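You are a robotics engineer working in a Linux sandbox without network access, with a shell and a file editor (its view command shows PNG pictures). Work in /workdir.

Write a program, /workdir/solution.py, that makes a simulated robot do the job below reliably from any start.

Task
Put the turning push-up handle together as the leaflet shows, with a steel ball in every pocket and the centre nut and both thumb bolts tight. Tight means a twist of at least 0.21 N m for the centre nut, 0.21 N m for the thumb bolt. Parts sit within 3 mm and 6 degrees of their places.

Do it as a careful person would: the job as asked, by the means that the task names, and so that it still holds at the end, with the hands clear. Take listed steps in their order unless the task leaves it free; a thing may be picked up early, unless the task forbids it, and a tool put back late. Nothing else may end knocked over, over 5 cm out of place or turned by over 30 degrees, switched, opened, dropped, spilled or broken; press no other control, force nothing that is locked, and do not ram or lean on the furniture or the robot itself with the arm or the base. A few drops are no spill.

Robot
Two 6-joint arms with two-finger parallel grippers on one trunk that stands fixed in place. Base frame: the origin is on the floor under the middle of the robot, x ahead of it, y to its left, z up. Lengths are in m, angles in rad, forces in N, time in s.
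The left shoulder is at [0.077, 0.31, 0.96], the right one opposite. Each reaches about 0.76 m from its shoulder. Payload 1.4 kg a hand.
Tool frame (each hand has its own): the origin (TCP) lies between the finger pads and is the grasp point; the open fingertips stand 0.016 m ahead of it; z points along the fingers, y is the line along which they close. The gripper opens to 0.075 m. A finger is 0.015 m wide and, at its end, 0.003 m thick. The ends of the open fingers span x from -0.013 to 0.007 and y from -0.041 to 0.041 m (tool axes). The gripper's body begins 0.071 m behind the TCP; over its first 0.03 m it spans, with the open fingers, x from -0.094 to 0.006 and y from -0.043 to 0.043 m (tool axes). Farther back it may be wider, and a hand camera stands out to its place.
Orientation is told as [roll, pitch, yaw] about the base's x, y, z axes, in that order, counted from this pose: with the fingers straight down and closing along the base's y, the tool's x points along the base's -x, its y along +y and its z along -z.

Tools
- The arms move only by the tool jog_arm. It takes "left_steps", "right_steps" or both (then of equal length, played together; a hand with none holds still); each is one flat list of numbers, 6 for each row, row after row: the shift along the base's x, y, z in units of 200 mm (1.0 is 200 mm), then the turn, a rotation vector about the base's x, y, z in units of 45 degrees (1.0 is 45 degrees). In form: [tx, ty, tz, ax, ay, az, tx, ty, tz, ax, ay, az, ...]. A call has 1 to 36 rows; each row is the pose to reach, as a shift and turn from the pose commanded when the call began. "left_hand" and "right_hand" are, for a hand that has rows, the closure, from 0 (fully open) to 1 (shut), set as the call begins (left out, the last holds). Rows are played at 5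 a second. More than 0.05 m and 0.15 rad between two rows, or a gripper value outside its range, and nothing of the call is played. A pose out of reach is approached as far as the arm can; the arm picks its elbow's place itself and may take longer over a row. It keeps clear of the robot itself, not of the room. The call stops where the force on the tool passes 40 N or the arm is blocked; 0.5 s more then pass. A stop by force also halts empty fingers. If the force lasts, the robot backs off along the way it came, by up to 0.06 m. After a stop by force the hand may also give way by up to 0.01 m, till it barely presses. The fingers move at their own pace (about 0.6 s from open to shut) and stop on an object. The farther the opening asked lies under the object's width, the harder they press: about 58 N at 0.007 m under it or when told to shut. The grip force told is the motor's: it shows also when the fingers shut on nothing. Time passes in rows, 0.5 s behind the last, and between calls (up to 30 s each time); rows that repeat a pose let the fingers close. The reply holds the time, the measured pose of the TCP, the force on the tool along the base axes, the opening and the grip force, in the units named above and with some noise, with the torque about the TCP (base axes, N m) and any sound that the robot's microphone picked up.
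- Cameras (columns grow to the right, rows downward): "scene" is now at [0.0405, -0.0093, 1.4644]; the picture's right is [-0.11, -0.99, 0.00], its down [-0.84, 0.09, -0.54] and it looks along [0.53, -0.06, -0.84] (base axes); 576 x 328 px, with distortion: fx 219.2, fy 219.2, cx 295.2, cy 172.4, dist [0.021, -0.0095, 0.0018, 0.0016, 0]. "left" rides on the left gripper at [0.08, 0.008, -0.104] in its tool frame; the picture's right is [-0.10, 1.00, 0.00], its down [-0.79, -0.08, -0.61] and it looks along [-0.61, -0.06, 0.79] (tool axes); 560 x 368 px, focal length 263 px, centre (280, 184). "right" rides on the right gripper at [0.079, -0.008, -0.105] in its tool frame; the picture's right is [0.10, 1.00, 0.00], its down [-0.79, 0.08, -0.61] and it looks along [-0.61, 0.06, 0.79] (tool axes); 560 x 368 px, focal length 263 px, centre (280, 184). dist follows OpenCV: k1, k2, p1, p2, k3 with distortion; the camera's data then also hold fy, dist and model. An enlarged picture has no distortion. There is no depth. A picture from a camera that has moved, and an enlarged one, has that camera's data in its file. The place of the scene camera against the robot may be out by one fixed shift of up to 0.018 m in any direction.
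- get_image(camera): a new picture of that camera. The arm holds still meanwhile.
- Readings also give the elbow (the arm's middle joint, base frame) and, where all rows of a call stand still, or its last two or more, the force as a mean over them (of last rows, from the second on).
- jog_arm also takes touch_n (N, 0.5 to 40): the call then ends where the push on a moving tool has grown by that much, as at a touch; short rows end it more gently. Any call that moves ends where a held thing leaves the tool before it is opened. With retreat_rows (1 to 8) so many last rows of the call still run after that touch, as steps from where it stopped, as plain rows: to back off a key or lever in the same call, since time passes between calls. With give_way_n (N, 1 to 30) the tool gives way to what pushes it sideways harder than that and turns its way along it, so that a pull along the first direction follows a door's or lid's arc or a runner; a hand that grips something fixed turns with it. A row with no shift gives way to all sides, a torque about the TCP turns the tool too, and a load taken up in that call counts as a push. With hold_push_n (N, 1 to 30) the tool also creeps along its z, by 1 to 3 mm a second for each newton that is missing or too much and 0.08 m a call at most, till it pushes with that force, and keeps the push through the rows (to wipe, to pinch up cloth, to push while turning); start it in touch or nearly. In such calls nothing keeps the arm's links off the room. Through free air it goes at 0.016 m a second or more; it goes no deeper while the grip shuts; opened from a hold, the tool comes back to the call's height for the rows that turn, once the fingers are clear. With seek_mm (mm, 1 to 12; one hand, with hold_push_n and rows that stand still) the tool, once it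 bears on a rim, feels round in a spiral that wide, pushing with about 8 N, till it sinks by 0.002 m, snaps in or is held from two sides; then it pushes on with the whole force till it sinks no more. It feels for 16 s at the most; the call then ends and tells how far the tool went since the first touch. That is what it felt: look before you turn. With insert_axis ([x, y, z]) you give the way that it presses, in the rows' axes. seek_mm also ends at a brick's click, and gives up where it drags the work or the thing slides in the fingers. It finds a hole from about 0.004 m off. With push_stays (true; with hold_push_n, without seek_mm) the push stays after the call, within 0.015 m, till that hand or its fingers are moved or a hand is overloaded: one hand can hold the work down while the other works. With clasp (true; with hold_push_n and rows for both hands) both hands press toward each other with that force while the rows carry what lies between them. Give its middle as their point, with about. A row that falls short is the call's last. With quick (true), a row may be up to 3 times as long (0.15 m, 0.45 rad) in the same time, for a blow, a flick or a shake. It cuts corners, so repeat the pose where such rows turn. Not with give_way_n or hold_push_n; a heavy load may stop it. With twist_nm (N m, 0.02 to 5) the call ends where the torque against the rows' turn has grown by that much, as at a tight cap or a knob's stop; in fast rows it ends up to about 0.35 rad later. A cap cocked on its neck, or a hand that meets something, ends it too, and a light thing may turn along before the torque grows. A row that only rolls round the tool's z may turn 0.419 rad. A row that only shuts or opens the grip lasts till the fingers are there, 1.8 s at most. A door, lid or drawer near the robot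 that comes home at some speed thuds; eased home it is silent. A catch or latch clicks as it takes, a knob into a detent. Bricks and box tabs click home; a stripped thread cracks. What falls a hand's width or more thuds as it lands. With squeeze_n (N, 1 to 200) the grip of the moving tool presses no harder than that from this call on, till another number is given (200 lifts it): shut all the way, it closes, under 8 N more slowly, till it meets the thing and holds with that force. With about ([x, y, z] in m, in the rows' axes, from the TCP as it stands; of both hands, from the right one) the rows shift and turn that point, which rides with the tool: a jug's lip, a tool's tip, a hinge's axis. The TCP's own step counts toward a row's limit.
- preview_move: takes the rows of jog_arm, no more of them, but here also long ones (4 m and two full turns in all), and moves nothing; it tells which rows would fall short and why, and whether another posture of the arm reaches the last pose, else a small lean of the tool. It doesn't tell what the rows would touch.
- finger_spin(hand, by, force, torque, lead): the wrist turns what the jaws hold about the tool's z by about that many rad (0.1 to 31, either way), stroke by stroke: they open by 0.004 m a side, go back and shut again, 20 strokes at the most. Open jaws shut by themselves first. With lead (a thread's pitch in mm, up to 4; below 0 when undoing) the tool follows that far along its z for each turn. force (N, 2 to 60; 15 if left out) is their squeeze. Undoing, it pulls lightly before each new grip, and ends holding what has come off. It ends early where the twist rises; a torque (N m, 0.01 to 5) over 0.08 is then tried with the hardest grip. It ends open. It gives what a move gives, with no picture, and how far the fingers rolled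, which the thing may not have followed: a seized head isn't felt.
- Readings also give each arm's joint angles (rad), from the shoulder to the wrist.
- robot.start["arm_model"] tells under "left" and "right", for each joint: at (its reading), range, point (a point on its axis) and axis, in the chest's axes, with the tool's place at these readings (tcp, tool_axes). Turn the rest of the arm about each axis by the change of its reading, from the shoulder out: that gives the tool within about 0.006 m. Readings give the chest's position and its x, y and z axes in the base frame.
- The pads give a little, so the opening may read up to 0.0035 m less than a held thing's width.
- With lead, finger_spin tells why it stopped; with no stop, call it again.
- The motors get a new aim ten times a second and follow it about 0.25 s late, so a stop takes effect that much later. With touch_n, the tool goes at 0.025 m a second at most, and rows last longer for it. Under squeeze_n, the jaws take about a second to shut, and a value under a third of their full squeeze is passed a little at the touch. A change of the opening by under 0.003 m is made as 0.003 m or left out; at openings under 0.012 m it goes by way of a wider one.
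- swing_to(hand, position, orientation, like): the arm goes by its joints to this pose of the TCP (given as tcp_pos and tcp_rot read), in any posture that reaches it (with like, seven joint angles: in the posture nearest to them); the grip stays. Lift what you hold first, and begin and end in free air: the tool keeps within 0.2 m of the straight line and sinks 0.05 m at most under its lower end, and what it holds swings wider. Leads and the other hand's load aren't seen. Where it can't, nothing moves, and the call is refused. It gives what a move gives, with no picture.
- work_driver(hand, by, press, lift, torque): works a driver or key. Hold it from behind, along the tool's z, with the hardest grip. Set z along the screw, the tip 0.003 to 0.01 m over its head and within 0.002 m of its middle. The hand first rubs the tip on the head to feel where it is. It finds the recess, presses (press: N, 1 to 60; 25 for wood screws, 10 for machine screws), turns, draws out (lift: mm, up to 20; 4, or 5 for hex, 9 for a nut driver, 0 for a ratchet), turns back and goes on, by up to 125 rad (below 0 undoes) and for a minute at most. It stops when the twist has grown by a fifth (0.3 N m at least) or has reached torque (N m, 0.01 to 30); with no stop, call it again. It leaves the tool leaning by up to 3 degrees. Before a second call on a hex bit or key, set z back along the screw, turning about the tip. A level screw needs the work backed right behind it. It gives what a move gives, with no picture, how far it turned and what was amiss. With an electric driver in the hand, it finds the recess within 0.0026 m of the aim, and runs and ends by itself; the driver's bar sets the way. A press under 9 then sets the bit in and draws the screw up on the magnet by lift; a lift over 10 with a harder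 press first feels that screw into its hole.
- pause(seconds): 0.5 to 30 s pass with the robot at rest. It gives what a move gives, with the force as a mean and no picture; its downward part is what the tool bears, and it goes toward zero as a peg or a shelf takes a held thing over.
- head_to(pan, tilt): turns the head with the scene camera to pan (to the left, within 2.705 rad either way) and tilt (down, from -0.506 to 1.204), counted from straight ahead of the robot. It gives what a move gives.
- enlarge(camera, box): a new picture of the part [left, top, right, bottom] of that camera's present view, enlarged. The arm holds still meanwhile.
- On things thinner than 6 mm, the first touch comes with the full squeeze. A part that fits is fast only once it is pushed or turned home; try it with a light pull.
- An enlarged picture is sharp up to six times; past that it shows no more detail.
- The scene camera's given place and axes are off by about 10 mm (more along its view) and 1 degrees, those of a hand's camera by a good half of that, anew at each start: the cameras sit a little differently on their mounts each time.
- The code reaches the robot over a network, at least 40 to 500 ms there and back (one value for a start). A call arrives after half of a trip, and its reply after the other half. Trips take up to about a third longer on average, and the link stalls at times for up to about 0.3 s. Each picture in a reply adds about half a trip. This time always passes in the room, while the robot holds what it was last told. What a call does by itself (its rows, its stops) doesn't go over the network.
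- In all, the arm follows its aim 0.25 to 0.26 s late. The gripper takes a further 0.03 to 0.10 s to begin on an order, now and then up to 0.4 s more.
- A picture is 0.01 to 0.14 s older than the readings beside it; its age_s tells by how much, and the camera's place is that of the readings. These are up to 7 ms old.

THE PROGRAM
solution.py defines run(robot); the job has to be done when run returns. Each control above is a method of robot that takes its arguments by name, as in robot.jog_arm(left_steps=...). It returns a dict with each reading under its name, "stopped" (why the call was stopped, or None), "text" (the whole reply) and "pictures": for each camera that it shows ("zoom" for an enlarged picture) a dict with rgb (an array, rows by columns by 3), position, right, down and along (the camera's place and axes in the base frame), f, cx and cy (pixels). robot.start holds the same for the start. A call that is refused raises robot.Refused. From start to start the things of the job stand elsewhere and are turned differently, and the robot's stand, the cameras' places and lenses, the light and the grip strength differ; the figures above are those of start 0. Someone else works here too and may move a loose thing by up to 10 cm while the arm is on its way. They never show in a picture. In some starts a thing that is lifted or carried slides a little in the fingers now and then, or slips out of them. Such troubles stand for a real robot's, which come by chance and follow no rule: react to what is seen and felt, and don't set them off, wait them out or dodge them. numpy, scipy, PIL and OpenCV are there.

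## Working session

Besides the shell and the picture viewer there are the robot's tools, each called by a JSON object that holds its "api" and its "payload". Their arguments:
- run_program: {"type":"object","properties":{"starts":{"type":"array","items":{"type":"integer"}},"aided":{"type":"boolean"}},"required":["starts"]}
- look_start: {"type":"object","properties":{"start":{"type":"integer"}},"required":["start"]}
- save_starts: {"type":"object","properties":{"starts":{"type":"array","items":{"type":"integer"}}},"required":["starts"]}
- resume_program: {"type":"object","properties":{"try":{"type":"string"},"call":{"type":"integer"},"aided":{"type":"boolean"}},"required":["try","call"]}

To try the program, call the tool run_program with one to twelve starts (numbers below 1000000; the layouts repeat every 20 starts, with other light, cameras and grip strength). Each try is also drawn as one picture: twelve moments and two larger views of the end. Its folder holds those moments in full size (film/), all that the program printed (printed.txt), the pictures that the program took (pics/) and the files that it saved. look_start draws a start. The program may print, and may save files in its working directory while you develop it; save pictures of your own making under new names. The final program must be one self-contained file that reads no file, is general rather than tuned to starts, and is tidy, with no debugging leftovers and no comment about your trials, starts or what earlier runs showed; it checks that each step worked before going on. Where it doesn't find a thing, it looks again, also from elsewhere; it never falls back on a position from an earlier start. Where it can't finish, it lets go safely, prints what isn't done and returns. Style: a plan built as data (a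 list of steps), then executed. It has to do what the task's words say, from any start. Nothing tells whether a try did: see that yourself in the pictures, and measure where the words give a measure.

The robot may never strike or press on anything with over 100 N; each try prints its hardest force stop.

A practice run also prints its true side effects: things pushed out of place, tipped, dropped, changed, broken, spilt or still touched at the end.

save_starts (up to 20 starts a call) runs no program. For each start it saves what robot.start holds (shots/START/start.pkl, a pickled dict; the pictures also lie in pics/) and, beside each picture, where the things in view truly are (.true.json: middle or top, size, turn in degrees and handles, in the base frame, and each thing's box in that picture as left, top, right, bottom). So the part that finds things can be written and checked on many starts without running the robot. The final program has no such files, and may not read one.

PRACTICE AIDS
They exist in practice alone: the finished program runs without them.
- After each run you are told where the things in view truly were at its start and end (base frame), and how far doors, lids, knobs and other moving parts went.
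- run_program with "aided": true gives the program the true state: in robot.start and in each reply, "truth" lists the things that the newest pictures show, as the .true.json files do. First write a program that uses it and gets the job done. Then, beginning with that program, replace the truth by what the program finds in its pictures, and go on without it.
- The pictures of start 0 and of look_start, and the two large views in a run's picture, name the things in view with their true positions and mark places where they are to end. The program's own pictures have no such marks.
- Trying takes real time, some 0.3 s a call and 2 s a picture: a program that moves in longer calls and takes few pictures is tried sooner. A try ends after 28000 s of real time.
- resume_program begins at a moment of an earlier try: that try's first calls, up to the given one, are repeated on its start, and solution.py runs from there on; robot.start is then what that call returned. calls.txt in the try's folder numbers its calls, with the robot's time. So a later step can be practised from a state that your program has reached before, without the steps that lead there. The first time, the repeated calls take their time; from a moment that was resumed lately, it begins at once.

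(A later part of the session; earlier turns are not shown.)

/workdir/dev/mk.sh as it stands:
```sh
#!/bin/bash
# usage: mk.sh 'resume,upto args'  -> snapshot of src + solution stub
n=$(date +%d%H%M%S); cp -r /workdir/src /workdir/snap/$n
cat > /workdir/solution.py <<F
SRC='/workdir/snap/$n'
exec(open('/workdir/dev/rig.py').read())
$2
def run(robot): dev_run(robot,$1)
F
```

{"api": "run_program", "payload": {"starts": [200,202,207,211,212,216,217,219,208,215,218,209]}}

```text
start 200: the program ran to its end; ended at 3484 s after 1593 calls; force stops 0; side effects: none; picture: runs/058_start200/film.png
truly, at the start (base frame, m): handle base middle [0.496, -0.056, 0.767], turned -178.0 degrees; steel ball middle [0.523, 0.119, 0.748], turned -114.0 degrees; steel ball middle [0.511, 0.298, 0.748], turned -3.0 degrees; steel ball middle [0.358, 0.175, 0.748], turned 97.0 degrees; steel ball middle [0.592, 0.349, 0.748], turned -9.0 degrees; steel ball middle [0.573, 0.126, 0.748], turned -56.0 degrees; steel ball middle [0.381, -0.101, 0.748], turned -12.0 degrees; bronze bush middle [0.564, 0.273, 0.753], turned -140.0 degrees; turning disc middle [0.393, -0.304, 0.753], turned -101.0 degrees; grip bar middle [0.69, -0.342, 0.756], turned 179.0 degrees; upright middle [0.359, 0.226, 0.77], turned -38.0 degrees; upright middle [0.372, 0.315, 0.77], turned -49.0 degrees; centre nut middle [0.546, 0.215, 0.748], turned 9.0 degrees; thumb bolt middle [0.535, -0.245, 0.749], turned -174.0 degrees; thumb bolt middle [0.703, -0.183, 0.749], turned 167.0 degrees; pencil middle [0.42, 0.7, 0.964], turned -100.0 degrees
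truly, at the end (base frame, m): handle base middle [0.486, -0.044, 0.767], turned 166.0 degrees; steel ball middle [0.436, -0.03, 0.76], turned -32.0 degrees; steel ball middle [0.449, -0.08, 0.76], turned -114.0 degrees; turning disc middle [0.487, -0.045, 0.781], turned 167.0 degrees; grip bar middle [0.486, -0.046, 0.848], turned 167.0 degrees; upright middle [0.539, -0.057, 0.815], turned -103.0 degrees; upright middle [0.432, -0.033, 0.815], turned -148.0 degrees; centre nut middle [0.486, -0.044, 0.786], turned -81.0 degrees; thumb bolt middle [0.433, -0.033, 0.826], turned 53.0 degrees; thumb bolt middle [0.54, -0.058, 0.826], turned 12.0 degrees; pencil middle [0.42, 0.7, 0.964], turned -100.0 degrees; yellow plug middle [0.405, -0.611, 0.747], turned 1.0 degrees; green plug middle [0.477, -0.641, 0.747], turned 1.0 degrees
The handle is put together.

start 202: the program ran to its end; ended at 2476 s after 1369 calls; force stops 0; side effects: none; picture: runs/058_start202/film.png
truly, at the start (base frame, m): handle base middle [0.455, 0.057, 0.767], turned -74.0 degrees; steel ball middle [0.47, 0.503, 0.748], turned -82.0 degrees; steel ball middle [0.352, 0.233, 0.748], turned 127.0 degrees; steel ball middle [0.399, 0.18, 0.748], turned 175.0 degrees; steel ball middle [0.525, 0.211, 0.748], turned -28.0 degrees; bronze bush middle [0.584, 0.081, 0.753], turned 44.0 degrees; turning disc middle [0.43, -0.138, 0.753], turned -87.0 degrees; grip bar middle [0.575, -0.171, 0.756], turned 105.0 degrees; upright middle [0.47, 0.439, 0.77], turned -94.0 degrees; upright middle [0.44, 0.398, 0.77], turned -174.0 degrees; centre nut middle [0.528, 0.255, 0.748], turned 0.0 degrees; thumb bolt middle [0.487, -0.33, 0.749], turned -100.0 degrees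; thumb bolt middle [0.721, -0.068, 0.749], turned -22.0 degrees; yellow plug middle [0.405, -0.511, 0.747], turned 1.0 degrees; pencil middle [0.42, 0.8, 0.964], turned -100.0 degrees; green plug middle [0.477, -0.541, 0.747], turned 1.0 degrees
truly, at the end (base frame, m): handle base middle [0.454, 0.033, 0.767], turned -80.0 degrees; steel ball middle [0.406, 0.051, 0.76], turned -123.0 degrees; steel ball middle [0.495, 0.065, 0.76], turned 17.0 degrees; steel ball middle [0.446, 0.084, 0.76], turned 156.0 degrees; steel ball middle [0.414, 0.0, 0.76], turned -72.0 degrees; bronze bush middle [0.454, 0.032, 0.765], turned 25.0 degrees; turning disc middle [0.455, 0.033, 0.781], turned -116.0 degrees; grip bar middle [0.454, 0.033, 0.848], turned 65.0 degrees; upright middle [0.478, 0.082, 0.815], turned 134.0 degrees; upright middle [0.43, -0.017, 0.815], turned 22.0 degrees; centre nut middle [0.454, 0.033, 0.786], turned -75.0 degrees; thumb bolt middle [0.431, -0.017, 0.826], turned -172.0 degrees; thumb bolt middle [0.479, 0.082, 0.826], turned 69.0 degrees; yellow plug middle [0.405, -0.511, 0.747], turned 1.0 degrees; green plug middle [0.477, -0.541, 0.747], turned 1.0 degrees; pencil middle [0.42, 0.8, 0.964], turned -100.0 degrees
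calibrate the arms: the base was moved meanwhile
put the first bolt in: the bolt isn't where it was seen
The handle is put together.

start 207: the program ran to its end; ended at 2110 s after 1203 calls; force stops 0; side effects: none; picture: runs/058_start207/film.png
truly, at the start (base frame, m): handle base middle [0.416, 0.116, 0.767], turned -86.0 degrees; steel ball middle [0.432, 0.268, 0.748], turned -80.0 degrees; steel ball middle [0.333, 0.275, 0.756], turned -145.0 degrees; steel ball middle [0.35, 0.437, 0.748], turned 130.0 degrees; steel ball middle [0.28, 0.045, 0.748], turned -142.0 degrees; steel ball middle [0.433, 0.388, 0.748], turned 173.0 degrees; steel ball middle [0.479, 0.318, 0.748], turned 116.0 degrees; bronze bush middle [0.281, 0.178, 0.753], turned -100.0 degrees; turning disc middle [0.331, -0.091, 0.753], turned -89.0 degrees; grip bar middle [0.596, -0.149, 0.756], turned -38.0 degrees; upright middle [0.472, 0.36, 0.77], turned 69.0 degrees; upright middle [0.474, 0.267, 0.77], turned -37.0 degrees; centre nut middle [0.416, 0.487, 0.748], turned -71.0 degrees; thumb bolt middle [0.568, -0.265, 0.749], turned -49.0 degrees; thumb bolt middle [0.316, -0.257, 0.749], turned -85.0 degrees; leaflet middle [0.604, 0.265, 0.882], turned -90.0 degrees
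truly, at the end (base frame, m): handle base middle [0.416, 0.12, 0.767], turned -88.0 degrees; steel ball middle [0.461, 0.094, 0.76], turned -113.0 degrees; steel ball middle [0.371, 0.094, 0.76], turned 163.0 degrees; steel ball middle [0.416, 0.172, 0.76], turned 71.0 degrees; steel ball middle [0.461, 0.146, 0.76], turned -128.0 degrees; steel ball middle [0.371, 0.146, 0.76], turned 83.0 degrees; steel ball middle [0.416, 0.068, 0.76], turned 62.0 degrees; bronze bush middle [0.416, 0.12, 0.765], turned -96.0 degrees; turning disc middle [0.416, 0.121, 0.781], turned -9.0 degrees; grip bar middle [0.416, 0.122, 0.848], turned -9.0 degrees; upright middle [0.361, 0.13, 0.816], turned -70.0 degrees; upright middle [0.47, 0.112, 0.815], turned -84.0 degrees; centre nut middle [0.416, 0.12, 0.786], turned -163.0 degrees; thumb bolt middle [0.362, 0.129, 0.826], turned 94.0 degrees; thumb bolt middle [0.47, 0.113, 0.826], turned 54.0 degrees; yellow plug middle [0.305, -0.461, 0.747], turned 1.0 degrees
The handle is put together.

start 211: the program ran to its end; ended at 2584 s after 1396 calls; force stops 0; side effects: none; picture: runs/058_start211/film.png
truly, at the start (base frame, m): handle base middle [0.531, 0.071, 0.767], turned 133.0 degrees; steel ball middle [0.495, 0.379, 0.748], turned 57.0 degrees; steel ball middle [0.404, 0.277, 0.748], turned -160.0 degrees; steel ball middle [0.558, 0.295, 0.748], turned 1.0 degrees; steel ball middle [0.498, 0.243, 0.756], turned -152.0 degrees; bronze bush middle [0.557, 0.393, 0.753], turned 150.0 degrees; turning disc middle [0.484, -0.193, 0.753], turned 76.0 degrees; grip bar middle [0.745, -0.218, 0.756], turned 38.0 degrees; upright middle [0.462, 0.43, 0.77], turned -117.0 degrees; upright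 middle [0.402, 0.4, 0.77], turned 50.0 degrees; centre nut middle [0.589, 0.341, 0.748], turned -129.0 degrees; thumb bolt middle [0.48, -0.345, 0.749], turned -52.0 degrees; thumb bolt middle [0.593, -0.339, 0.749], turned -136.0 degrees; pencil middle [0.47, 0.8, 0.964], turned -100.0 degrees; top accessory chest drawer middle [0.515, 0.92, 0.863], slid to 0.0 (shut 0.0, open 0.375)
truly, at the end (base frame, m): handle base middle [0.528, 0.072, 0.767], turned 128.0 degrees; steel ball middle [0.548, 0.12, 0.76], turned -82.0 degrees; steel ball middle [0.477, 0.065, 0.76], turned -119.0 degrees; turning disc middle [0.528, 0.074, 0.781], turned 148.0 degrees; grip bar middle [0.528, 0.074, 0.848], turned -32.0 degrees; upright middle [0.574, 0.044, 0.815], turned 172.0 degrees; upright middle [0.481, 0.102, 0.816], turned -19.0 degrees; centre nut middle [0.528, 0.072, 0.786], turned -166.0 degrees; thumb bolt middle [0.481, 0.103, 0.826], turned 86.0 degrees; thumb bolt middle [0.575, 0.044, 0.826], turned 180.0 degrees; yellow plug middle [0.455, -0.511, 0.747], turned 1.0 degrees; green plug middle [0.527, -0.541, 0.747], turned 1.0 degrees; pencil middle [0.47, 0.8, 0.964], turned -100.0 degrees
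truly, parts that move: top accessory chest drawer slides from 0 (shut) to 375 (open) mm: 0 at the start, 0 to 0 on the way, 0 at the end
put the bar on the uprights: the bar isn't where it was seen
put the bar on the uprights: the bar isn't where it was seen
The handle is put together.

start 212: the program ran to its end; ended at 2165 s after 1162 calls; force stops 0; side effects: none; picture: runs/058_start212/film.png
truly, at the start (base frame, m): handle base middle [0.454, -0.061, 0.767], turned -90.0 degrees; steel ball middle [0.317, 0.249, 0.748], turned -94.0 degrees; steel ball middle [0.478, 0.122, 0.748], turned -163.0 degrees; steel ball middle [0.512, 0.239, 0.748], turned 46.0 degrees; steel ball middle [0.348, 0.2, 0.748], turned 169.0 degrees; steel ball middle [0.375, 0.276, 0.748], turned -38.0 degrees; steel ball middle [0.308, -0.042, 0.748], turned 82.0 degrees; bronze bush middle [0.421, 0.294, 0.753], turned 73.0 degrees; turning disc middle [0.443, -0.234, 0.753], turned -89.0 degrees; grip bar middle [0.451, -0.372, 0.756], turned 174.0 degrees; upright middle [0.443, 0.165, 0.77], turned 130.0 degrees; upright middle [0.459, 0.076, 0.77], turned -23.0 degrees; centre nut middle [0.324, 0.019, 0.748], turned -47.0 degrees; thumb bolt middle [0.651, -0.241, 0.749], turned -61.0 degrees; thumb bolt middle [0.371, -0.441, 0.749], turned -49.0 degrees; pencil middle [0.37, 0.65, 0.964], turned -100.0 degrees
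truly, at the end (base frame, m): handle base middle [0.449, -0.06, 0.767], turned -98.0 degrees; steel ball middle [0.458, -0.008, 0.76], turned -26.0 degrees; steel ball middle [0.49, -0.092, 0.76], turned 154.0 degrees; steel ball middle [0.441, -0.111, 0.76], turned 1.0 degrees; steel ball middle [0.409, -0.027, 0.76], turned -153.0 degrees; steel ball middle [0.4, -0.078, 0.76], turned 169.0 degrees; bronze bush middle [0.449, -0.059, 0.765], turned 20.0 degrees; turning disc middle [0.449, -0.06, 0.781], turned -177.0 degrees; grip bar middle [0.449, -0.061, 0.848], turned -177.0 degrees; upright middle [0.393, -0.063, 0.815], turned 65.0 degrees; upright middle [0.503, -0.057, 0.815], turned -60.0 degrees; thumb bolt middle [0.394, -0.063, 0.826], turned 96.0 degrees; thumb bolt middle [0.504, -0.057, 0.826], turned 75.0 degrees; pencil middle [0.37, 0.65, 0.964], turned -100.0 degrees; yellow plug middle [0.355, -0.661, 0.747], turned 1.0 degrees; top accessory chest drawer middle [0.415, 0.77, 0.863], slid to 0.0 (shut 0.0, open 0.375)
truly, parts that move: top accessory chest drawer slides from 0 (shut) to 375 (open) mm: 0 at the start, 0 to 0 on the way, 0 at the end
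The handle is put together.

start 216: the program ran to its end; ended at 2410 s after 1286 calls; force stops 0; side effects: none; picture: runs/058_start216/film.png
truly, at the start (base frame, m): handle base middle [0.471, -0.042, 0.767], turned -7.0 degrees; steel ball middle [0.359, 0.374, 0.748], turned -29.0 degrees; steel ball middle [0.456, 0.392, 0.748], turned 18.0 degrees; steel ball middle [0.349, -0.009, 0.748], turned -17.0 degrees; steel ball middle [0.509, 0.277, 0.748], turned -162.0 degrees; steel ball middle [0.366, 0.111, 0.748], turned -143.0 degrees; bronze bush middle [0.547, 0.174, 0.753], turned -21.0 degrees; turning disc middle [0.424, -0.267, 0.753], turned -80.0 degrees; grip bar middle [0.707, -0.309, 0.756], turned -118.0 degrees; upright middle [0.585, 0.131, 0.77], turned -24.0 degrees; upright middle [0.353, 0.224, 0.77], turned -130.0 degrees; centre nut middle [0.458, 0.292, 0.748], turned 108.0 degrees; thumb bolt middle [0.543, -0.442, 0.752], turned 70.0 degrees; thumb bolt middle [0.521, -0.236, 0.753], turned -128.0 degrees; pencil middle [0.42, 0.7, 0.964], turned -100.0 degrees; top accessory chest drawer middle [0.465, 0.82, 0.863], slid to 0.0 (shut 0.0, open 0.375)
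truly, at the end (base frame, m): handle base middle [0.468, -0.041, 0.767], turned -10.0 degrees; steel ball middle [0.451, 0.009, 0.76], turned -178.0 degrees; steel ball middle [0.417, -0.03, 0.76], turned -143.0 degrees; steel ball middle [0.433, -0.079, 0.76], turned -77.0 degrees; turning disc middle [0.467, -0.04, 0.781], turned 2.0 degrees; grip bar middle [0.467, -0.042, 0.848], turned 2.0 degrees; upright middle [0.522, -0.039, 0.815], turned -74.0 degrees; upright middle [0.412, -0.043, 0.815], turned 73.0 degrees; centre nut middle [0.468, -0.041, 0.786], turned 63.0 degrees; thumb bolt middle [0.412, -0.042, 0.826], turned 91.0 degrees; thumb bolt middle [0.522, -0.038, 0.826], turned 118.0 degrees; pencil middle [0.42, 0.7, 0.964], turned -100.0 degrees; yellow plug middle [0.405, -0.611, 0.747], turned 1.0 degrees; green plug middle [0.477, -0.641, 0.747], turned 1.0 degrees
truly, parts that move: top accessory chest drawer slides from 0 (shut) to 375 (open) mm: 0 at the start, 0 to 0 on the way, 0 at the end
The handle is put together.

start 217: the program ran to its end; ended at 2392 s after 1318 calls; force stops 0; side effects: none; picture: runs/058_start217/film.png
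truly, at the start (base frame, m): handle base middle [0.461, -0.063, 0.767], turned -87.0 degrees; steel ball middle [0.478, 0.127, 0.748], turned 115.0 degrees; steel ball middle [0.474, 0.062, 0.748], turned -159.0 degrees; steel ball middle [0.527, 0.149, 0.748], turned 7.0 degrees; steel ball middle [0.386, 0.064, 0.756], turned -36.0 degrees; steel ball middle [0.331, -0.251, 0.748], turned 59.0 degrees; steel ball middle [0.388, 0.229, 0.748], turned 122.0 degrees; bronze bush middle [0.305, -0.103, 0.753], turned -6.0 degrees; turning disc middle [0.45, -0.266, 0.753], turned -3.0 degrees; grip bar middle [0.395, -0.436, 0.756], turned -61.0 degrees; upright middle [0.329, 0.254, 0.77], turned -131.0 degrees; upright middle [0.453, 0.265, 0.77], turned 100.0 degrees; centre nut middle [0.523, 0.317, 0.748], turned -56.0 degrees; thumb bolt middle [0.622, -0.425, 0.749], turned -27.0 degrees; thumb bolt middle [0.671, -0.32, 0.749], turned -16.0 degrees; yellow plug middle [0.355, -0.661, 0.747], turned 1.0 degrees
truly, at the end (base frame, m): handle base middle [0.461, -0.061, 0.767], turned -100.0 degrees; steel ball middle [0.421, -0.027, 0.76], turned -6.0 degrees; steel ball middle [0.411, -0.078, 0.76], turned 142.0 degrees; steel ball middle [0.499, -0.096, 0.76], turned -23.0 degrees; steel ball middle [0.45, -0.112, 0.76], turned -29.0 degrees; steel ball middle [0.471, -0.011, 0.76], turned -26.0 degrees; bronze bush middle [0.461, -0.061, 0.765], turned -68.0 degrees; turning disc middle [0.461, -0.061, 0.781], turned -13.0 degrees; grip bar middle [0.461, -0.062, 0.848], turned -12.0 degrees; upright middle [0.408, -0.049, 0.815], turned 55.0 degrees; upright middle [0.515, -0.073, 0.815], turned 44.0 degrees; centre nut middle [0.461, -0.061,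 0.786], turned -137.0 degrees; thumb bolt middle [0.515, -0.073, 0.826], turned -127.0 degrees; thumb bolt middle [0.408, -0.048, 0.826], turned -119.0 degrees; yellow plug middle [0.355, -0.661, 0.747], turned 1.0 degrees; top accessory chest drawer middle [0.415, 0.77, 0.863], slid to 0.0 (shut 0.0, open 0.375)
truly, parts that move: top accessory chest drawer slides from 0 (shut) to 375 (open) mm: 0 at the start, 0 to 0 on the way, 0 at the end
The handle is put together.

start 219: the program ran to its end; ended at 2285 s after 1220 calls; force stops 0; side effects: none; picture: runs/058_start219/film.png
truly, at the start (base frame, m): handle base middle [0.48, 0.075, 0.767], turned -90.0 degrees; steel ball middle [0.434, 0.436, 0.748], turned -57.0 degrees; steel ball middle [0.452, -0.092, 0.748], turned -82.0 degrees; steel ball middle [0.498, 0.193, 0.748], turned -39.0 degrees; steel ball middle [0.338, 0.033, 0.748], turned -104.0 degrees; bronze bush middle [0.624, -0.066, 0.753], turned -108.0 degrees; turning disc middle [0.387, -0.225, 0.753], turned 5.0 degrees; grip bar middle [0.66, -0.289, 0.756], turned -61.0 degrees; upright middle [0.366, 0.142, 0.77], turned 173.0 degrees; upright middle [0.354, 0.374, 0.77], turned 26.0 degrees; centre nut middle [0.315, 0.101, 0.748], turned -127.0 degrees; thumb bolt middle [0.665, -0.147, 0.749], turned 5.0 degrees; thumb bolt middle [0.532, -0.328, 0.749], turned 141.0 degrees; yellow plug middle [0.355, -0.511, 0.747], turned 1.0 degrees; green plug middle [0.427, -0.541, 0.747], turned 1.0 degrees; leaflet middle [0.662, 0.203, 0.882], turned -90.0 degrees
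truly, at the end (base frame, m): handle base middle [0.479, 0.084, 0.767], turned -99.0 degrees; steel ball middle [0.439, 0.117, 0.76], turned -122.0 degrees; steel ball middle [0.47, 0.033, 0.76], turned 161.0 degrees; steel ball middle [0.488, 0.136, 0.76], turned -57.0 degrees; steel ball middle [0.528, 0.102, 0.76], turned 153.0 degrees; bronze bush middle [0.478, 0.084, 0.765], turned -76.0 degrees; turning disc middle [0.478, 0.084, 0.781], turned -21.0 degrees; grip bar middle [0.478, 0.085, 0.848], turned -22.0 degrees; upright middle [0.427, 0.105, 0.815], turned 133.0 degrees; upright middle [0.529, 0.064, 0.815], turned -153.0 degrees; centre nut middle [0.479, 0.084, 0.786], turned 175.0 degrees; thumb bolt middle [0.427, 0.104, 0.826], turned 75.0 degrees; thumb bolt middle [0.53, 0.064, 0.826], turned 21.0 degrees; yellow plug middle [0.355, -0.511, 0.747], turned 1.0 degrees; green plug middle [0.427, -0.541, 0.747], turned 1.0 degrees; blue plug middle [0.463, -0.661, 0.747], turned 1.0 degrees
The handle is put together.

start 208: the program ran to its end; ended at 4972 s after 2452 calls; force stops 0; side effects: none; picture: runs/058_start208/film.png
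truly, at the start (base frame, m): handle base middle [0.53, 0.125, 0.767], turned -90.0 degrees; steel ball middle [0.571, 0.405, 0.748], turned -169.0 degrees; steel ball middle [0.42, 0.083, 0.748], turned -82.0 degrees; steel ball middle [0.385, 0.246, 0.748], turned 41.0 degrees; steel ball middle [0.521, 0.423, 0.748], turned -170.0 degrees; steel ball middle [0.477, 0.542, 0.748], turned -57.0 degrees; bronze bush middle [0.394, 0.164, 0.753], turned 142.0 degrees; turning disc middle [0.408, -0.085, 0.753], turned -76.0 degrees; grip bar middle [0.691, -0.225, 0.756], turned -125.0 degrees; upright middle [0.362, 0.441, 0.77], turned 114.0 degrees; upright middle [0.445, 0.418, 0.77], turned 177.0 degrees; centre nut middle [0.464, 0.474, 0.748], turned 172.0 degrees; thumb bolt middle [0.529, -0.165, 0.749], turned 139.0 degrees; thumb bolt middle [0.712, -0.019, 0.749], turned -126.0 degrees; yellow plug middle [0.405, -0.461, 0.747], turned 1.0 degrees; green plug middle [0.477, -0.491, 0.747], turned 1.0 degrees
truly, at the end (base frame, m): handle base middle [0.516, 0.135, 0.767], turned -99.0 degrees; steel ball middle [0.555, 0.102, 0.76], turned 132.0 degrees; steel ball middle [0.564, 0.153, 0.76], turned 19.0 degrees; steel ball middle [0.525, 0.187, 0.76], turned -79.0 degrees; steel ball middle [0.476, 0.169, 0.76], turned -169.0 degrees; steel ball middle [0.507, 0.084, 0.76], turned 39.0 degrees; bronze bush middle [0.515, 0.135, 0.765], turned -17.0 degrees; turning disc middle [0.515, 0.135, 0.781], turned 5.0 degrees; grip bar middle [0.515, 0.135, 0.848], turned -176.0 degrees; upright middle [0.461, 0.131, 0.815], turned 78.0 degrees; upright middle [0.57, 0.139, 0.815], turned 117.0 degrees; centre nut middle [0.516, 0.135, 0.786], turned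 -164.0 degrees; thumb bolt middle [0.57, 0.14, 0.826], turned 39.0 degrees; thumb bolt middle [0.46, 0.13, 0.826], turned 136.0 degrees; yellow plug middle [0.405, -0.461, 0.747], turned 1.0 degrees; green plug middle [0.477, -0.491, 0.747], turned 1.0 degrees
bring far parts nearer: the fingers missed the bolt
bring far parts nearer: the fingers missed the bolt
put the bush on the stud: the bush doesn't go in
put the nut on the stud: the nut doesn't go in
put the nut on the stud: the nut doesn't go in
put the nut on the stud: the nut doesn't go in
put the bar on the uprights: the right arm didn't get through a move (out of reach)
The handle is put together.

start 215: the program ran to its end; ended at 2615 s after 1387 calls; force stops 0; side effects: none; picture: runs/058_start215/film.png
truly, at the start (base frame, m): handle base middle [0.495, 0.04, 0.767], turned 110.0 degrees; steel ball middle [0.56, 0.323, 0.748], turned 122.0 degrees; steel ball middle [0.472, 0.51, 0.748], turned 116.0 degrees; steel ball middle [0.51, 0.251, 0.748], turned -4.0 degrees; steel ball middle [0.535, 0.202, 0.748], turned 92.0 degrees; steel ball middle [0.564, 0.245, 0.748], turned 29.0 degrees; steel ball middle [0.392, 0.371, 0.748], turned -113.0 degrees; bronze bush middle [0.378, 0.179, 0.753], turned -42.0 degrees; turning disc middle [0.422, -0.161, 0.753], turned -179.0 degrees; grip bar middle [0.702, -0.014, 0.756], turned -168.0 degrees; upright middle [0.518, 0.399, 0.77], turned 178.0 degrees; upright middle [0.574, 0.442, 0.77], turned 10.0 degrees; centre nut middle [0.419, 0.462, 0.748], turned -149.0 degrees; thumb bolt middle [0.534, -0.217, 0.749], turned 139.0 degrees; thumb bolt middle [0.696, -0.291, 0.749], turned -23.0 degrees
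truly, at the end (base frame, m): handle base middle [0.494, 0.04, 0.767], turned 108.0 degrees; steel ball middle [0.509, -0.01, 0.76], turned 57.0 degrees; steel ball middle [0.444, 0.051, 0.76], turned 55.0 degrees; steel ball middle [0.479, 0.089, 0.76], turned 31.0 degrees; steel ball middle [0.458, 0.002, 0.76], turned -130.0 degrees; steel ball middle [0.545, 0.028, 0.76], turned -17.0 degrees; steel ball middle [0.53, 0.078, 0.76], turned -50.0 degrees; bronze bush middle [0.494, 0.04, 0.765], turned 50.0 degrees; turning disc middle [0.495, 0.04, 0.781], turned -22.0 degrees; grip bar middle [0.496, 0.04, 0.848], turned 159.0 degrees; upright middle [0.444, 0.06, 0.815], turned 97.0 degrees; upright middle [0.546, 0.02, 0.815], turned -51.0 degrees; centre nut middle [0.494, 0.04, 0.786], turned -128.0 degrees; thumb bolt middle [0.546, 0.02, 0.826], turned 24.0 degrees; thumb bolt middle [0.444, 0.061, 0.826], turned 71.0 degrees; yellow plug middle [0.405, -0.511, 0.747], turned 1.0 degrees
The handle is put together.

start 218: the program ran to its end; ended at 3766 s after 1773 calls; force stops 0; side effects: none; picture: runs/058_start218/film.png
truly, at the start (base frame, m): handle base middle [0.519, 0.073, 0.767], turned -91.0 degrees; steel ball middle [0.39, 0.155, 0.748], turned 160.0 degrees; steel ball middle [0.399, 0.101, 0.748], turned -171.0 degrees; steel ball middle [0.558, 0.495, 0.748], turned 78.0 degrees; steel ball middle [0.426, 0.42, 0.748], turned -99.0 degrees; bronze bush middle [0.531, 0.262, 0.753], turned -94.0 degrees; turning disc middle [0.433, -0.127, 0.753], turned 78.0 degrees; grip bar middle [0.644, -0.286, 0.756], turned 84.0 degrees; upright middle [0.577, 0.344, 0.77], turned 153.0 degrees; upright middle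 [0.515, 0.403, 0.77], turned 95.0 degrees; centre nut middle [0.416, 0.364, 0.748], turned 143.0 degrees; thumb bolt middle [0.718, -0.175, 0.749], turned -102.0 degrees; thumb bolt middle [0.662, -0.102, 0.751], turned 120.0 degrees; yellow plug middle [0.405, -0.511, 0.747], turned 1.0 degrees; green plug middle [0.477, -0.541, 0.747], turned 1.0 degrees; pencil middle [0.42, 0.8, 0.964], turned -100.0 degrees
truly, at the end (base frame, m): handle base middle [0.492, 0.03, 0.767], turned -103.0 degrees; steel ball middle [0.442, 0.016, 0.76], turned 11.0 degrees; steel ball middle [0.455, 0.066, 0.76], turned 102.0 degrees; steel ball middle [0.48, -0.02, 0.76], turned 22.0 degrees; steel ball middle [0.505, 0.081, 0.76], turned 86.0 degrees; turning disc middle [0.493, 0.03, 0.781], turned -2.0 degrees; grip bar middle [0.492, 0.031, 0.848], turned 177.0 degrees; upright middle [0.437, 0.033, 0.815], turned 65.0 degrees; upright middle [0.547, 0.028, 0.815], turned 2.0 degrees; thumb bolt middle [0.547, 0.028, 0.826], turned 159.0 degrees; thumb bolt middle [0.438, 0.032, 0.826], turned 122.0 degrees; yellow plug middle [0.405, -0.511, 0.747], turned 1.0 degrees; green plug middle [0.477, -0.541, 0.747], turned 1.0 degrees; pencil middle [0.42, 0.8, 0.964], turned -100.0 degrees
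calibrate the arms: the left arm could not be calibrated on the base
put the second bolt in: the right arm didn't get through a move (stopped in row 29 (right hand): the arm was blocked (hand on something outside); the commanded pose is now the measured one)
put the second bolt in: the bolt isn't where it was seen
put the second bolt in: the right arm didn't get through a move (out of reach)
The handle is put together.

start 209: the program ran to its end; ended at 3599 s after 1842 calls; force stops 0; side effects: none; picture: runs/058_start209/film.png
truly, at the start (base frame, m): handle base middle [0.478, -0.099, 0.767], turned -91.0 degrees; steel ball middle [0.47, 0.297, 0.748], turned -81.0 degrees; steel ball middle [0.35, -0.087, 0.748], turned -66.0 degrees; steel ball middle [0.297, -0.065, 0.748], turned 166.0 degrees; steel ball middle [0.487, 0.136, 0.748], turned 86.0 degrees; steel ball middle [0.393, 0.027, 0.748], turned -136.0 degrees; steel ball middle [0.513, 0.246, 0.748], turned 63.0 degrees; bronze bush middle [0.387, 0.222, 0.753], turned -146.0 degrees; turning disc middle [0.409, -0.32, 0.753], turned 20.0 degrees; grip bar middle [0.57, -0.275, 0.762], turned -90.0 degrees; upright middle [0.473, 0.216, 0.77], turned 80.0 degrees; upright middle [0.306, 0.213, 0.77], turned 104.0 degrees; centre nut middle [0.49, 0.08, 0.748], turned 134.0 degrees; thumb bolt middle [0.665, -0.224, 0.749], turned 164.0 degrees; thumb bolt middle [0.662, -0.422, 0.749], turned -56.0 degrees; leaflet middle [0.654, 0.065, 0.882], turned -90.0 degrees
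truly, at the end (base frame, m): handle base middle [0.472, -0.096, 0.767], turned -98.0 degrees; steel ball middle [0.423, -0.114, 0.76], turned -160.0 degrees; steel ball middle [0.48, -0.044, 0.76], turned -177.0 degrees; steel ball middle [0.52, -0.077, 0.76], turned 15.0 degrees; steel ball middle [0.463, -0.147, 0.76], turned 34.0 degrees; steel ball middle [0.432, -0.063, 0.76], turned -96.0 degrees; bronze bush middle [0.472, -0.095, 0.765], turned 177.0 degrees; turning disc middle [0.472, -0.096, 0.781], turned 10.0 degrees; grip bar middle [0.472, -0.096, 0.848], turned 10.0 degrees; upright middle [0.417, -0.105, 0.815], turned 32.0 degrees; upright middle [0.526, -0.086, 0.815], turned 53.0 degrees; centre nut middle [0.472, -0.096, 0.786], turned 118.0 degrees; thumb bolt middle [0.417, -0.105, 0.826], turned 105.0 degrees; thumb bolt middle [0.526, -0.087, 0.826], turned 91.0 degrees; yellow plug middle [0.355, -0.661, 0.747], turned 1.0 degrees; top accessory chest drawer middle [0.415, 0.77, 0.863], slid to 0.0 (shut 0.0, open 0.375)
truly, parts that move: top accessory chest drawer slides from 0 (shut) to 375 (open) mm: 0 at the start, 0 to 0 on the way, 0 at the end
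put the nut on the stud: the nut isn't where it was seen
put the bar on the uprights: the bar doesn't go onto the uprights
put the bar on the uprights: the bar doesn't go onto the uprights
put the second bolt in: the left arm has no free way
The handle is put together.
```

```bash
cd /workdir; python dev/build.py /tmp/sol_check.py >/dev/null; cmp /tmp/sol_check.py solution.py && echo same; cp solution.py /workdir/snap/solution_058.py; ls runs/058_start218 runs/058_start218/film | tr '\n' ' '; ls runs/058_start218/pics | wc -l; ls runs/058_start218/pics | tail -6; cat runs/058_start218/printed.txt | cut -c1-200
```

```text
same
runs/058_start218: calls.txt film film.png pics printed.txt solution.py  runs/058_start218/film: 00_0s.png 01_96s.png 02_172s.png 03_376s.png 04_714s.png 05_1100s.png 06_1358s.png 07_1855s.png 08_2436s.png 09_3082s.png 10_3418s.png 11_3766s.png 778
992_zoom.json
992_zoom.png
994_zoom.json
994_zoom.png
998_zoom.json
998_zoom.png
calibrate the arms: the left arm could not be calibrated on the base
put the second bolt in: the right arm didn't get through a move (stopped in row 29 (right hand): the arm was blocked (hand on something outside); the commanded pose is now the measured one)
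put the second bolt in: the bolt isn't where it was seen
put the second bolt in: the right arm didn't get through a move (out of reach)
The handle is put together.
```

View /workdir/runs/058_start218/film.png

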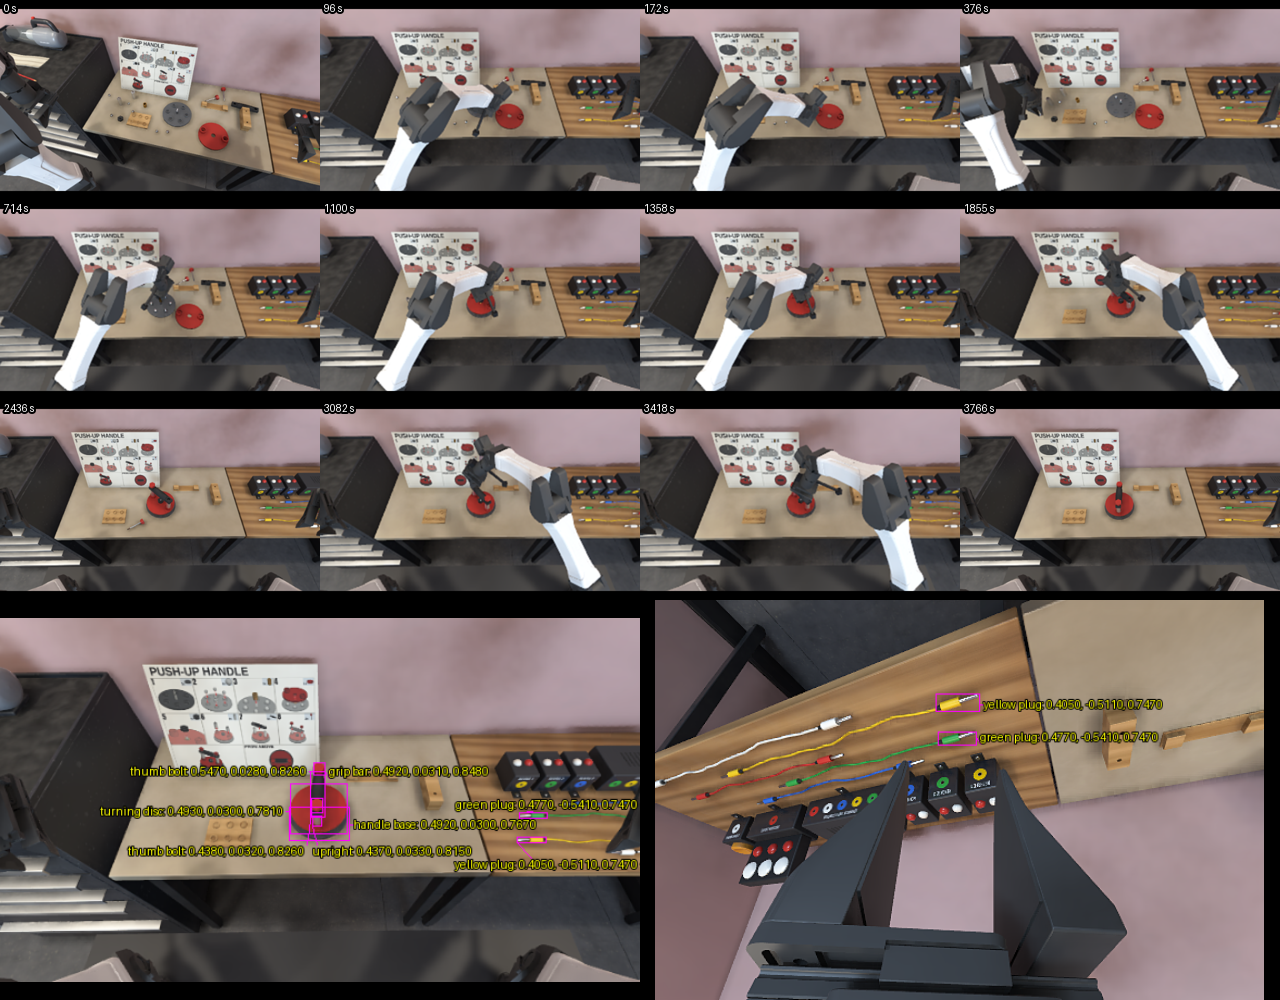

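```bash
cd /workdir; bash dev/mk.sh 'upto=99'; cat solution.py
```

```text
SRC='/workdir/snap/31210943'
exec(open('/workdir/dev/rig.py').read())

def run(robot): dev_run(robot,upto=99)
```

{"api": "run_program", "payload": {"starts": [208,218,209,211,200], "aided": true}}

```text
start 208: the program ran to its end; ended at 6135 s after 3062 calls; force stops 0; side effects: none; picture: runs/059_start208/film.png
truly, at the start (base frame, m): handle base middle [0.53, 0.125, 0.767], turned -90.0 degrees; steel ball middle [0.571, 0.405, 0.748], turned -169.0 degrees; steel ball middle [0.42, 0.083, 0.748], turned -82.0 degrees; steel ball middle [0.385, 0.246, 0.748], turned 41.0 degrees; steel ball middle [0.521, 0.423, 0.748], turned -170.0 degrees; steel ball middle [0.477, 0.542, 0.748], turned -57.0 degrees; bronze bush middle [0.394, 0.164, 0.753], turned 142.0 degrees; turning disc middle [0.408, -0.085, 0.753], turned -76.0 degrees; grip bar middle [0.691, -0.225, 0.756], turned -125.0 degrees; upright middle [0.362, 0.441, 0.77], turned 114.0 degrees; upright middle [0.445, 0.418, 0.77], turned 177.0 degrees; centre nut middle [0.464, 0.474, 0.748], turned 172.0 degrees; thumb bolt middle [0.529, -0.165, 0.749], turned 139.0 degrees; thumb bolt middle [0.712, -0.019, 0.749], turned -126.0 degrees; yellow plug middle [0.405, -0.461, 0.747], turned 1.0 degrees; green plug middle [0.477, -0.491, 0.747], turned 1.0 degrees
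truly, at the end (base frame, m): handle base middle [0.51, 0.139, 0.767], turned -98.0 degrees; steel ball middle [0.501, 0.087, 0.76], turned 138.0 degrees; steel ball middle [0.558, 0.157, 0.76], turned 13.0 degrees; steel ball middle [0.55, 0.106, 0.76], turned 4.0 degrees; steel ball middle [0.518, 0.19, 0.76], turned -86.0 degrees; steel ball middle [0.461, 0.12, 0.76], turned -91.0 degrees; bronze bush middle [0.51, 0.139, 0.765], turned 42.0 degrees; turning disc middle [0.509, 0.139, 0.781], turned 7.0 degrees; grip bar middle [0.509, 0.14, 0.848], turned -174.0 degrees; upright middle [0.455, 0.133, 0.815], turned 24.0 degrees; upright middle [0.564, 0.145, 0.815], turned 29.0 degrees; centre nut middle [0.51, 0.139, 0.786], turned 46.0 degrees; thumb bolt middle [0.564, 0.146, 0.826], turned 29.0 degrees; thumb bolt middle [0.454, 0.133, 0.826], turned 168.0 degrees; yellow plug middle [0.405, -0.461, 0.747], turned 1.0 degrees; green plug middle [0.477, -0.491, 0.747], turned 1.0 degrees
["put the bar on the uprights: the left arm didn't get through a move (s", "put the bar on the uprights: the bar doesn't go onto the uprights", "put the first bolt in: the right arm didn't get through a move (stoppe", 'DONE @call 3062 t=7097']

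start 218: the program ran to its end; ended at 2818 s after 1304 calls; force stops 0; side effects: none; picture: runs/059_start218/film.png
truly, at the start (base frame, m): handle base middle [0.519, 0.073, 0.767], turned -91.0 degrees; steel ball middle [0.39, 0.155, 0.748], turned 160.0 degrees; steel ball middle [0.399, 0.101, 0.748], turned -171.0 degrees; steel ball middle [0.558, 0.495, 0.748], turned 78.0 degrees; steel ball middle [0.426, 0.42, 0.748], turned -99.0 degrees; bronze bush middle [0.531, 0.262, 0.753], turned -94.0 degrees; turning disc middle [0.433, -0.127, 0.753], turned 78.0 degrees; grip bar middle [0.644, -0.286, 0.756], turned 84.0 degrees; upright middle [0.577, 0.344, 0.77], turned 153.0 degrees; upright middle [0.515, 0.403, 0.77], turned 95.0 degrees; centre nut middle [0.416, 0.364, 0.748], turned 143.0 degrees; thumb bolt middle [0.718, -0.175, 0.749], turned -102.0 degrees; thumb bolt middle [0.662, -0.102, 0.751], turned 120.0 degrees; yellow plug middle [0.405, -0.511, 0.747], turned 1.0 degrees; green plug middle [0.477, -0.541, 0.747], turned 1.0 degrees; pencil middle [0.42, 0.8, 0.964], turned -100.0 degrees
truly, at the end (base frame, m): handle base middle [0.516, 0.073, 0.767], turned -97.0 degrees; steel ball middle [0.476, 0.105, 0.76], turned 83.0 degrees; steel ball middle [0.565, 0.092, 0.76], turned -179.0 degrees; steel ball middle [0.509, 0.022, 0.76], turned 24.0 degrees; steel ball middle [0.524, 0.125, 0.76], turned 100.0 degrees; turning disc middle [0.517, 0.075, 0.781], turned 149.0 degrees; grip bar middle [0.517, 0.074, 0.848], turned 148.0 degrees; upright middle [0.564, 0.046, 0.815], turned 108.0 degrees; upright middle [0.47, 0.103, 0.816], turned 22.0 degrees; centre nut middle [0.516, 0.073, 0.786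], turned 63.0 degrees; thumb bolt middle [0.47, 0.103, 0.826], turned 149.0 degrees; thumb bolt middle [0.564, 0.046, 0.826], turned 56.0 degrees; yellow plug middle [0.405, -0.511, 0.747], turned 1.0 degrees; green plug middle [0.477, -0.541, 0.747], turned 1.0 degrees; pencil middle [0.42, 0.8, 0.964], turned -100.0 degrees
['DONE @call 1304 t=3171']

start 209: the program ran to its end; ended at 3347 s after 1679 calls; force stops 0; side effects: none; picture: runs/059_start209/film.png
truly, at the start (base frame, m): handle base middle [0.478, -0.099, 0.767], turned -91.0 degrees; steel ball middle [0.47, 0.297, 0.748], turned -81.0 degrees; steel ball middle [0.35, -0.087, 0.748], turned -66.0 degrees; steel ball middle [0.297, -0.065, 0.748], turned 166.0 degrees; steel ball middle [0.487, 0.136, 0.748], turned 86.0 degrees; steel ball middle [0.393, 0.027, 0.748], turned -136.0 degrees; steel ball middle [0.513, 0.246, 0.748], turned 63.0 degrees; bronze bush middle [0.387, 0.222, 0.753], turned -146.0 degrees; turning disc middle [0.409, -0.32, 0.753], turned 20.0 degrees; grip bar middle [0.57, -0.275, 0.762], turned -90.0 degrees; upright middle [0.473, 0.216, 0.77], turned 80.0 degrees; upright middle [0.306, 0.213, 0.77], turned 104.0 degrees; centre nut middle [0.49, 0.08, 0.748], turned 134.0 degrees; thumb bolt middle [0.665, -0.224, 0.749], turned 164.0 degrees; thumb bolt middle [0.662, -0.422, 0.749], turned -56.0 degrees; leaflet middle [0.654, 0.065, 0.882], turned -90.0 degrees
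truly, at the end (base frame, m): handle base middle [0.473, -0.096, 0.767], turned -95.0 degrees; steel ball middle [0.425, -0.117, 0.76], turned -158.0 degrees; steel ball middle [0.479, -0.044, 0.76], turned -173.0 degrees; steel ball middle [0.521, -0.075, 0.76], turned 27.0 degrees; steel ball middle [0.467, -0.148, 0.76], turned 37.0 degrees; steel ball middle [0.431, -0.066, 0.76], turned -96.0 degrees; bronze bush middle [0.473, -0.096, 0.765], turned 179.0 degrees; turning disc middle [0.473, -0.096, 0.781], turned 13.0 degrees; grip bar middle [0.473, -0.096, 0.848], turned 13.0 degrees; upright middle [0.419, -0.108, 0.815], turned 36.0 degrees; upright middle [0.526, -0.084, 0.815], turned 44.0 degrees; centre nut middle [0.473, -0.096, 0.786], turned 116.0 degrees; thumb bolt middle [0.419, -0.108, 0.826], turned -13.0 degrees; thumb bolt middle [0.526, -0.084, 0.826], turned 99.0 degrees; yellow plug middle [0.355, -0.661, 0.747], turned 1.0 degrees; top accessory chest drawer middle [0.415, 0.77, 0.863], slid to 0.0 (shut 0.0, open 0.375)
truly, parts that move: top accessory chest drawer slides from 0 (shut) to 375 (open) mm: 0 at the start, 0 to 0 on the way, 0 at the end
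["put the bar on the uprights: the bar doesn't go onto the uprights", 'DONE @call 1679 t=4005']

start 211: the program ran to its end; ended at 2326 s after 1221 calls; force stops 0; side effects: none; picture: runs/059_start211/film.png
truly, at the start (base frame, m): handle base middle [0.531, 0.071, 0.767], turned 133.0 degrees; steel ball middle [0.495, 0.379, 0.748], turned 57.0 degrees; steel ball middle [0.404, 0.277, 0.748], turned -160.0 degrees; steel ball middle [0.558, 0.295, 0.748], turned 1.0 degrees; steel ball middle [0.498, 0.243, 0.756], turned -152.0 degrees; bronze bush middle [0.557, 0.393, 0.753], turned 150.0 degrees; turning disc middle [0.484, -0.193, 0.753], turned 76.0 degrees; grip bar middle [0.745, -0.218, 0.756], turned 38.0 degrees; upright middle [0.462, 0.43, 0.77], turned -117.0 degrees; upright middle [0.402, 0.4, 0.77], turned 50.0 degrees; centre nut middle [0.589, 0.341, 0.748], turned -129.0 degrees; thumb bolt middle [0.48, -0.345, 0.749], turned -52.0 degrees; thumb bolt middle [0.593, -0.339, 0.749], turned -136.0 degrees; pencil middle [0.47, 0.8, 0.964], turned -100.0 degrees; top accessory chest drawer middle [0.515, 0.92, 0.863], slid to 0.0 (shut 0.0, open 0.375)
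truly, at the end (base frame, m): handle base middle [0.53, 0.075, 0.767], turned 131.0 degrees; steel ball middle [0.548, 0.124, 0.76], turned -79.0 degrees; steel ball middle [0.478, 0.067, 0.76], turned -116.0 degrees; turning disc middle [0.53, 0.077, 0.781], turned 153.0 degrees; grip bar middle [0.531, 0.078, 0.848], turned -27.0 degrees; upright middle [0.579, 0.052, 0.815], turned 175.0 degrees; upright middle [0.481, 0.102, 0.816], turned -28.0 degrees; centre nut middle [0.53, 0.075, 0.786], turned 176.0 degrees; thumb bolt middle [0.481, 0.102, 0.826], turned 102.0 degrees; thumb bolt middle [0.579, 0.052, 0.826], turned 52.0 degrees; yellow plug middle [0.455, -0.511, 0.747], turned 1.0 degrees; green plug middle [0.527, -0.541, 0.747], turned 1.0 degrees; pencil middle [0.47, 0.8, 0.964], turned -100.0 degrees
truly, parts that move: top accessory chest drawer slides from 0 (shut) to 375 (open) mm: 0 at the start, 0 to 0 on the way, 0 at the end
['DONE @call 1221 t=2641']

start 200: the program ran to its end; ended at 3512 s after 1557 calls; force stops 0; side effects: none; picture: runs/059_start200/film.png
truly, at the start (base frame, m): handle base middle [0.496, -0.056, 0.767], turned -178.0 degrees; steel ball middle [0.523, 0.119, 0.748], turned -114.0 degrees; steel ball middle [0.511, 0.298, 0.748], turned -3.0 degrees; steel ball middle [0.358, 0.175, 0.748], turned 97.0 degrees; steel ball middle [0.592, 0.349, 0.748], turned -9.0 degrees; steel ball middle [0.573, 0.126, 0.748], turned -56.0 degrees; steel ball middle [0.381, -0.101, 0.748], turned -12.0 degrees; bronze bush middle [0.564, 0.273, 0.753], turned -140.0 degrees; turning disc middle [0.393, -0.304, 0.753], turned -101.0 degrees; grip bar middle [0.69, -0.342, 0.756], turned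 179.0 degrees; upright middle [0.359, 0.226, 0.77], turned -38.0 degrees; upright middle [0.372, 0.315, 0.77], turned -49.0 degrees; centre nut middle [0.546, 0.215, 0.748], turned 9.0 degrees; thumb bolt middle [0.535, -0.245, 0.749], turned -174.0 degrees; thumb bolt middle [0.703, -0.183, 0.749], turned 167.0 degrees; pencil middle [0.42, 0.7, 0.964], turned -100.0 degrees
truly, at the end (base frame, m): handle base middle [0.494, -0.055, 0.767], turned 177.0 degrees; steel ball middle [0.442, -0.051, 0.76], turned -22.0 degrees; steel ball middle [0.465, -0.098, 0.76], turned -95.0 degrees; turning disc middle [0.493, -0.055, 0.781], turned -163.0 degrees; grip bar middle [0.493, -0.055, 0.848], turned -163.0 degrees; upright middle [0.546, -0.039, 0.815], turned -67.0 degrees; upright middle [0.441, -0.071, 0.815], turned -117.0 degrees; centre nut middle [0.494, -0.055, 0.786], turned -70.0 degrees; thumb bolt middle [0.546, -0.04, 0.826], turned -154.0 degrees; thumb bolt middle [0.441, -0.071, 0.826], turned 127.0 degrees; pencil middle [0.42, 0.7, 0.964], turned -100.0 degrees; yellow plug middle [0.405, -0.611, 0.747], turned 1.0 degrees; green plug middle [0.477, -0.641, 0.747], turned 1.0 degrees
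["put the first bolt in: the bolt doesn't go in", 'DONE @call 1557 t=4168']
```

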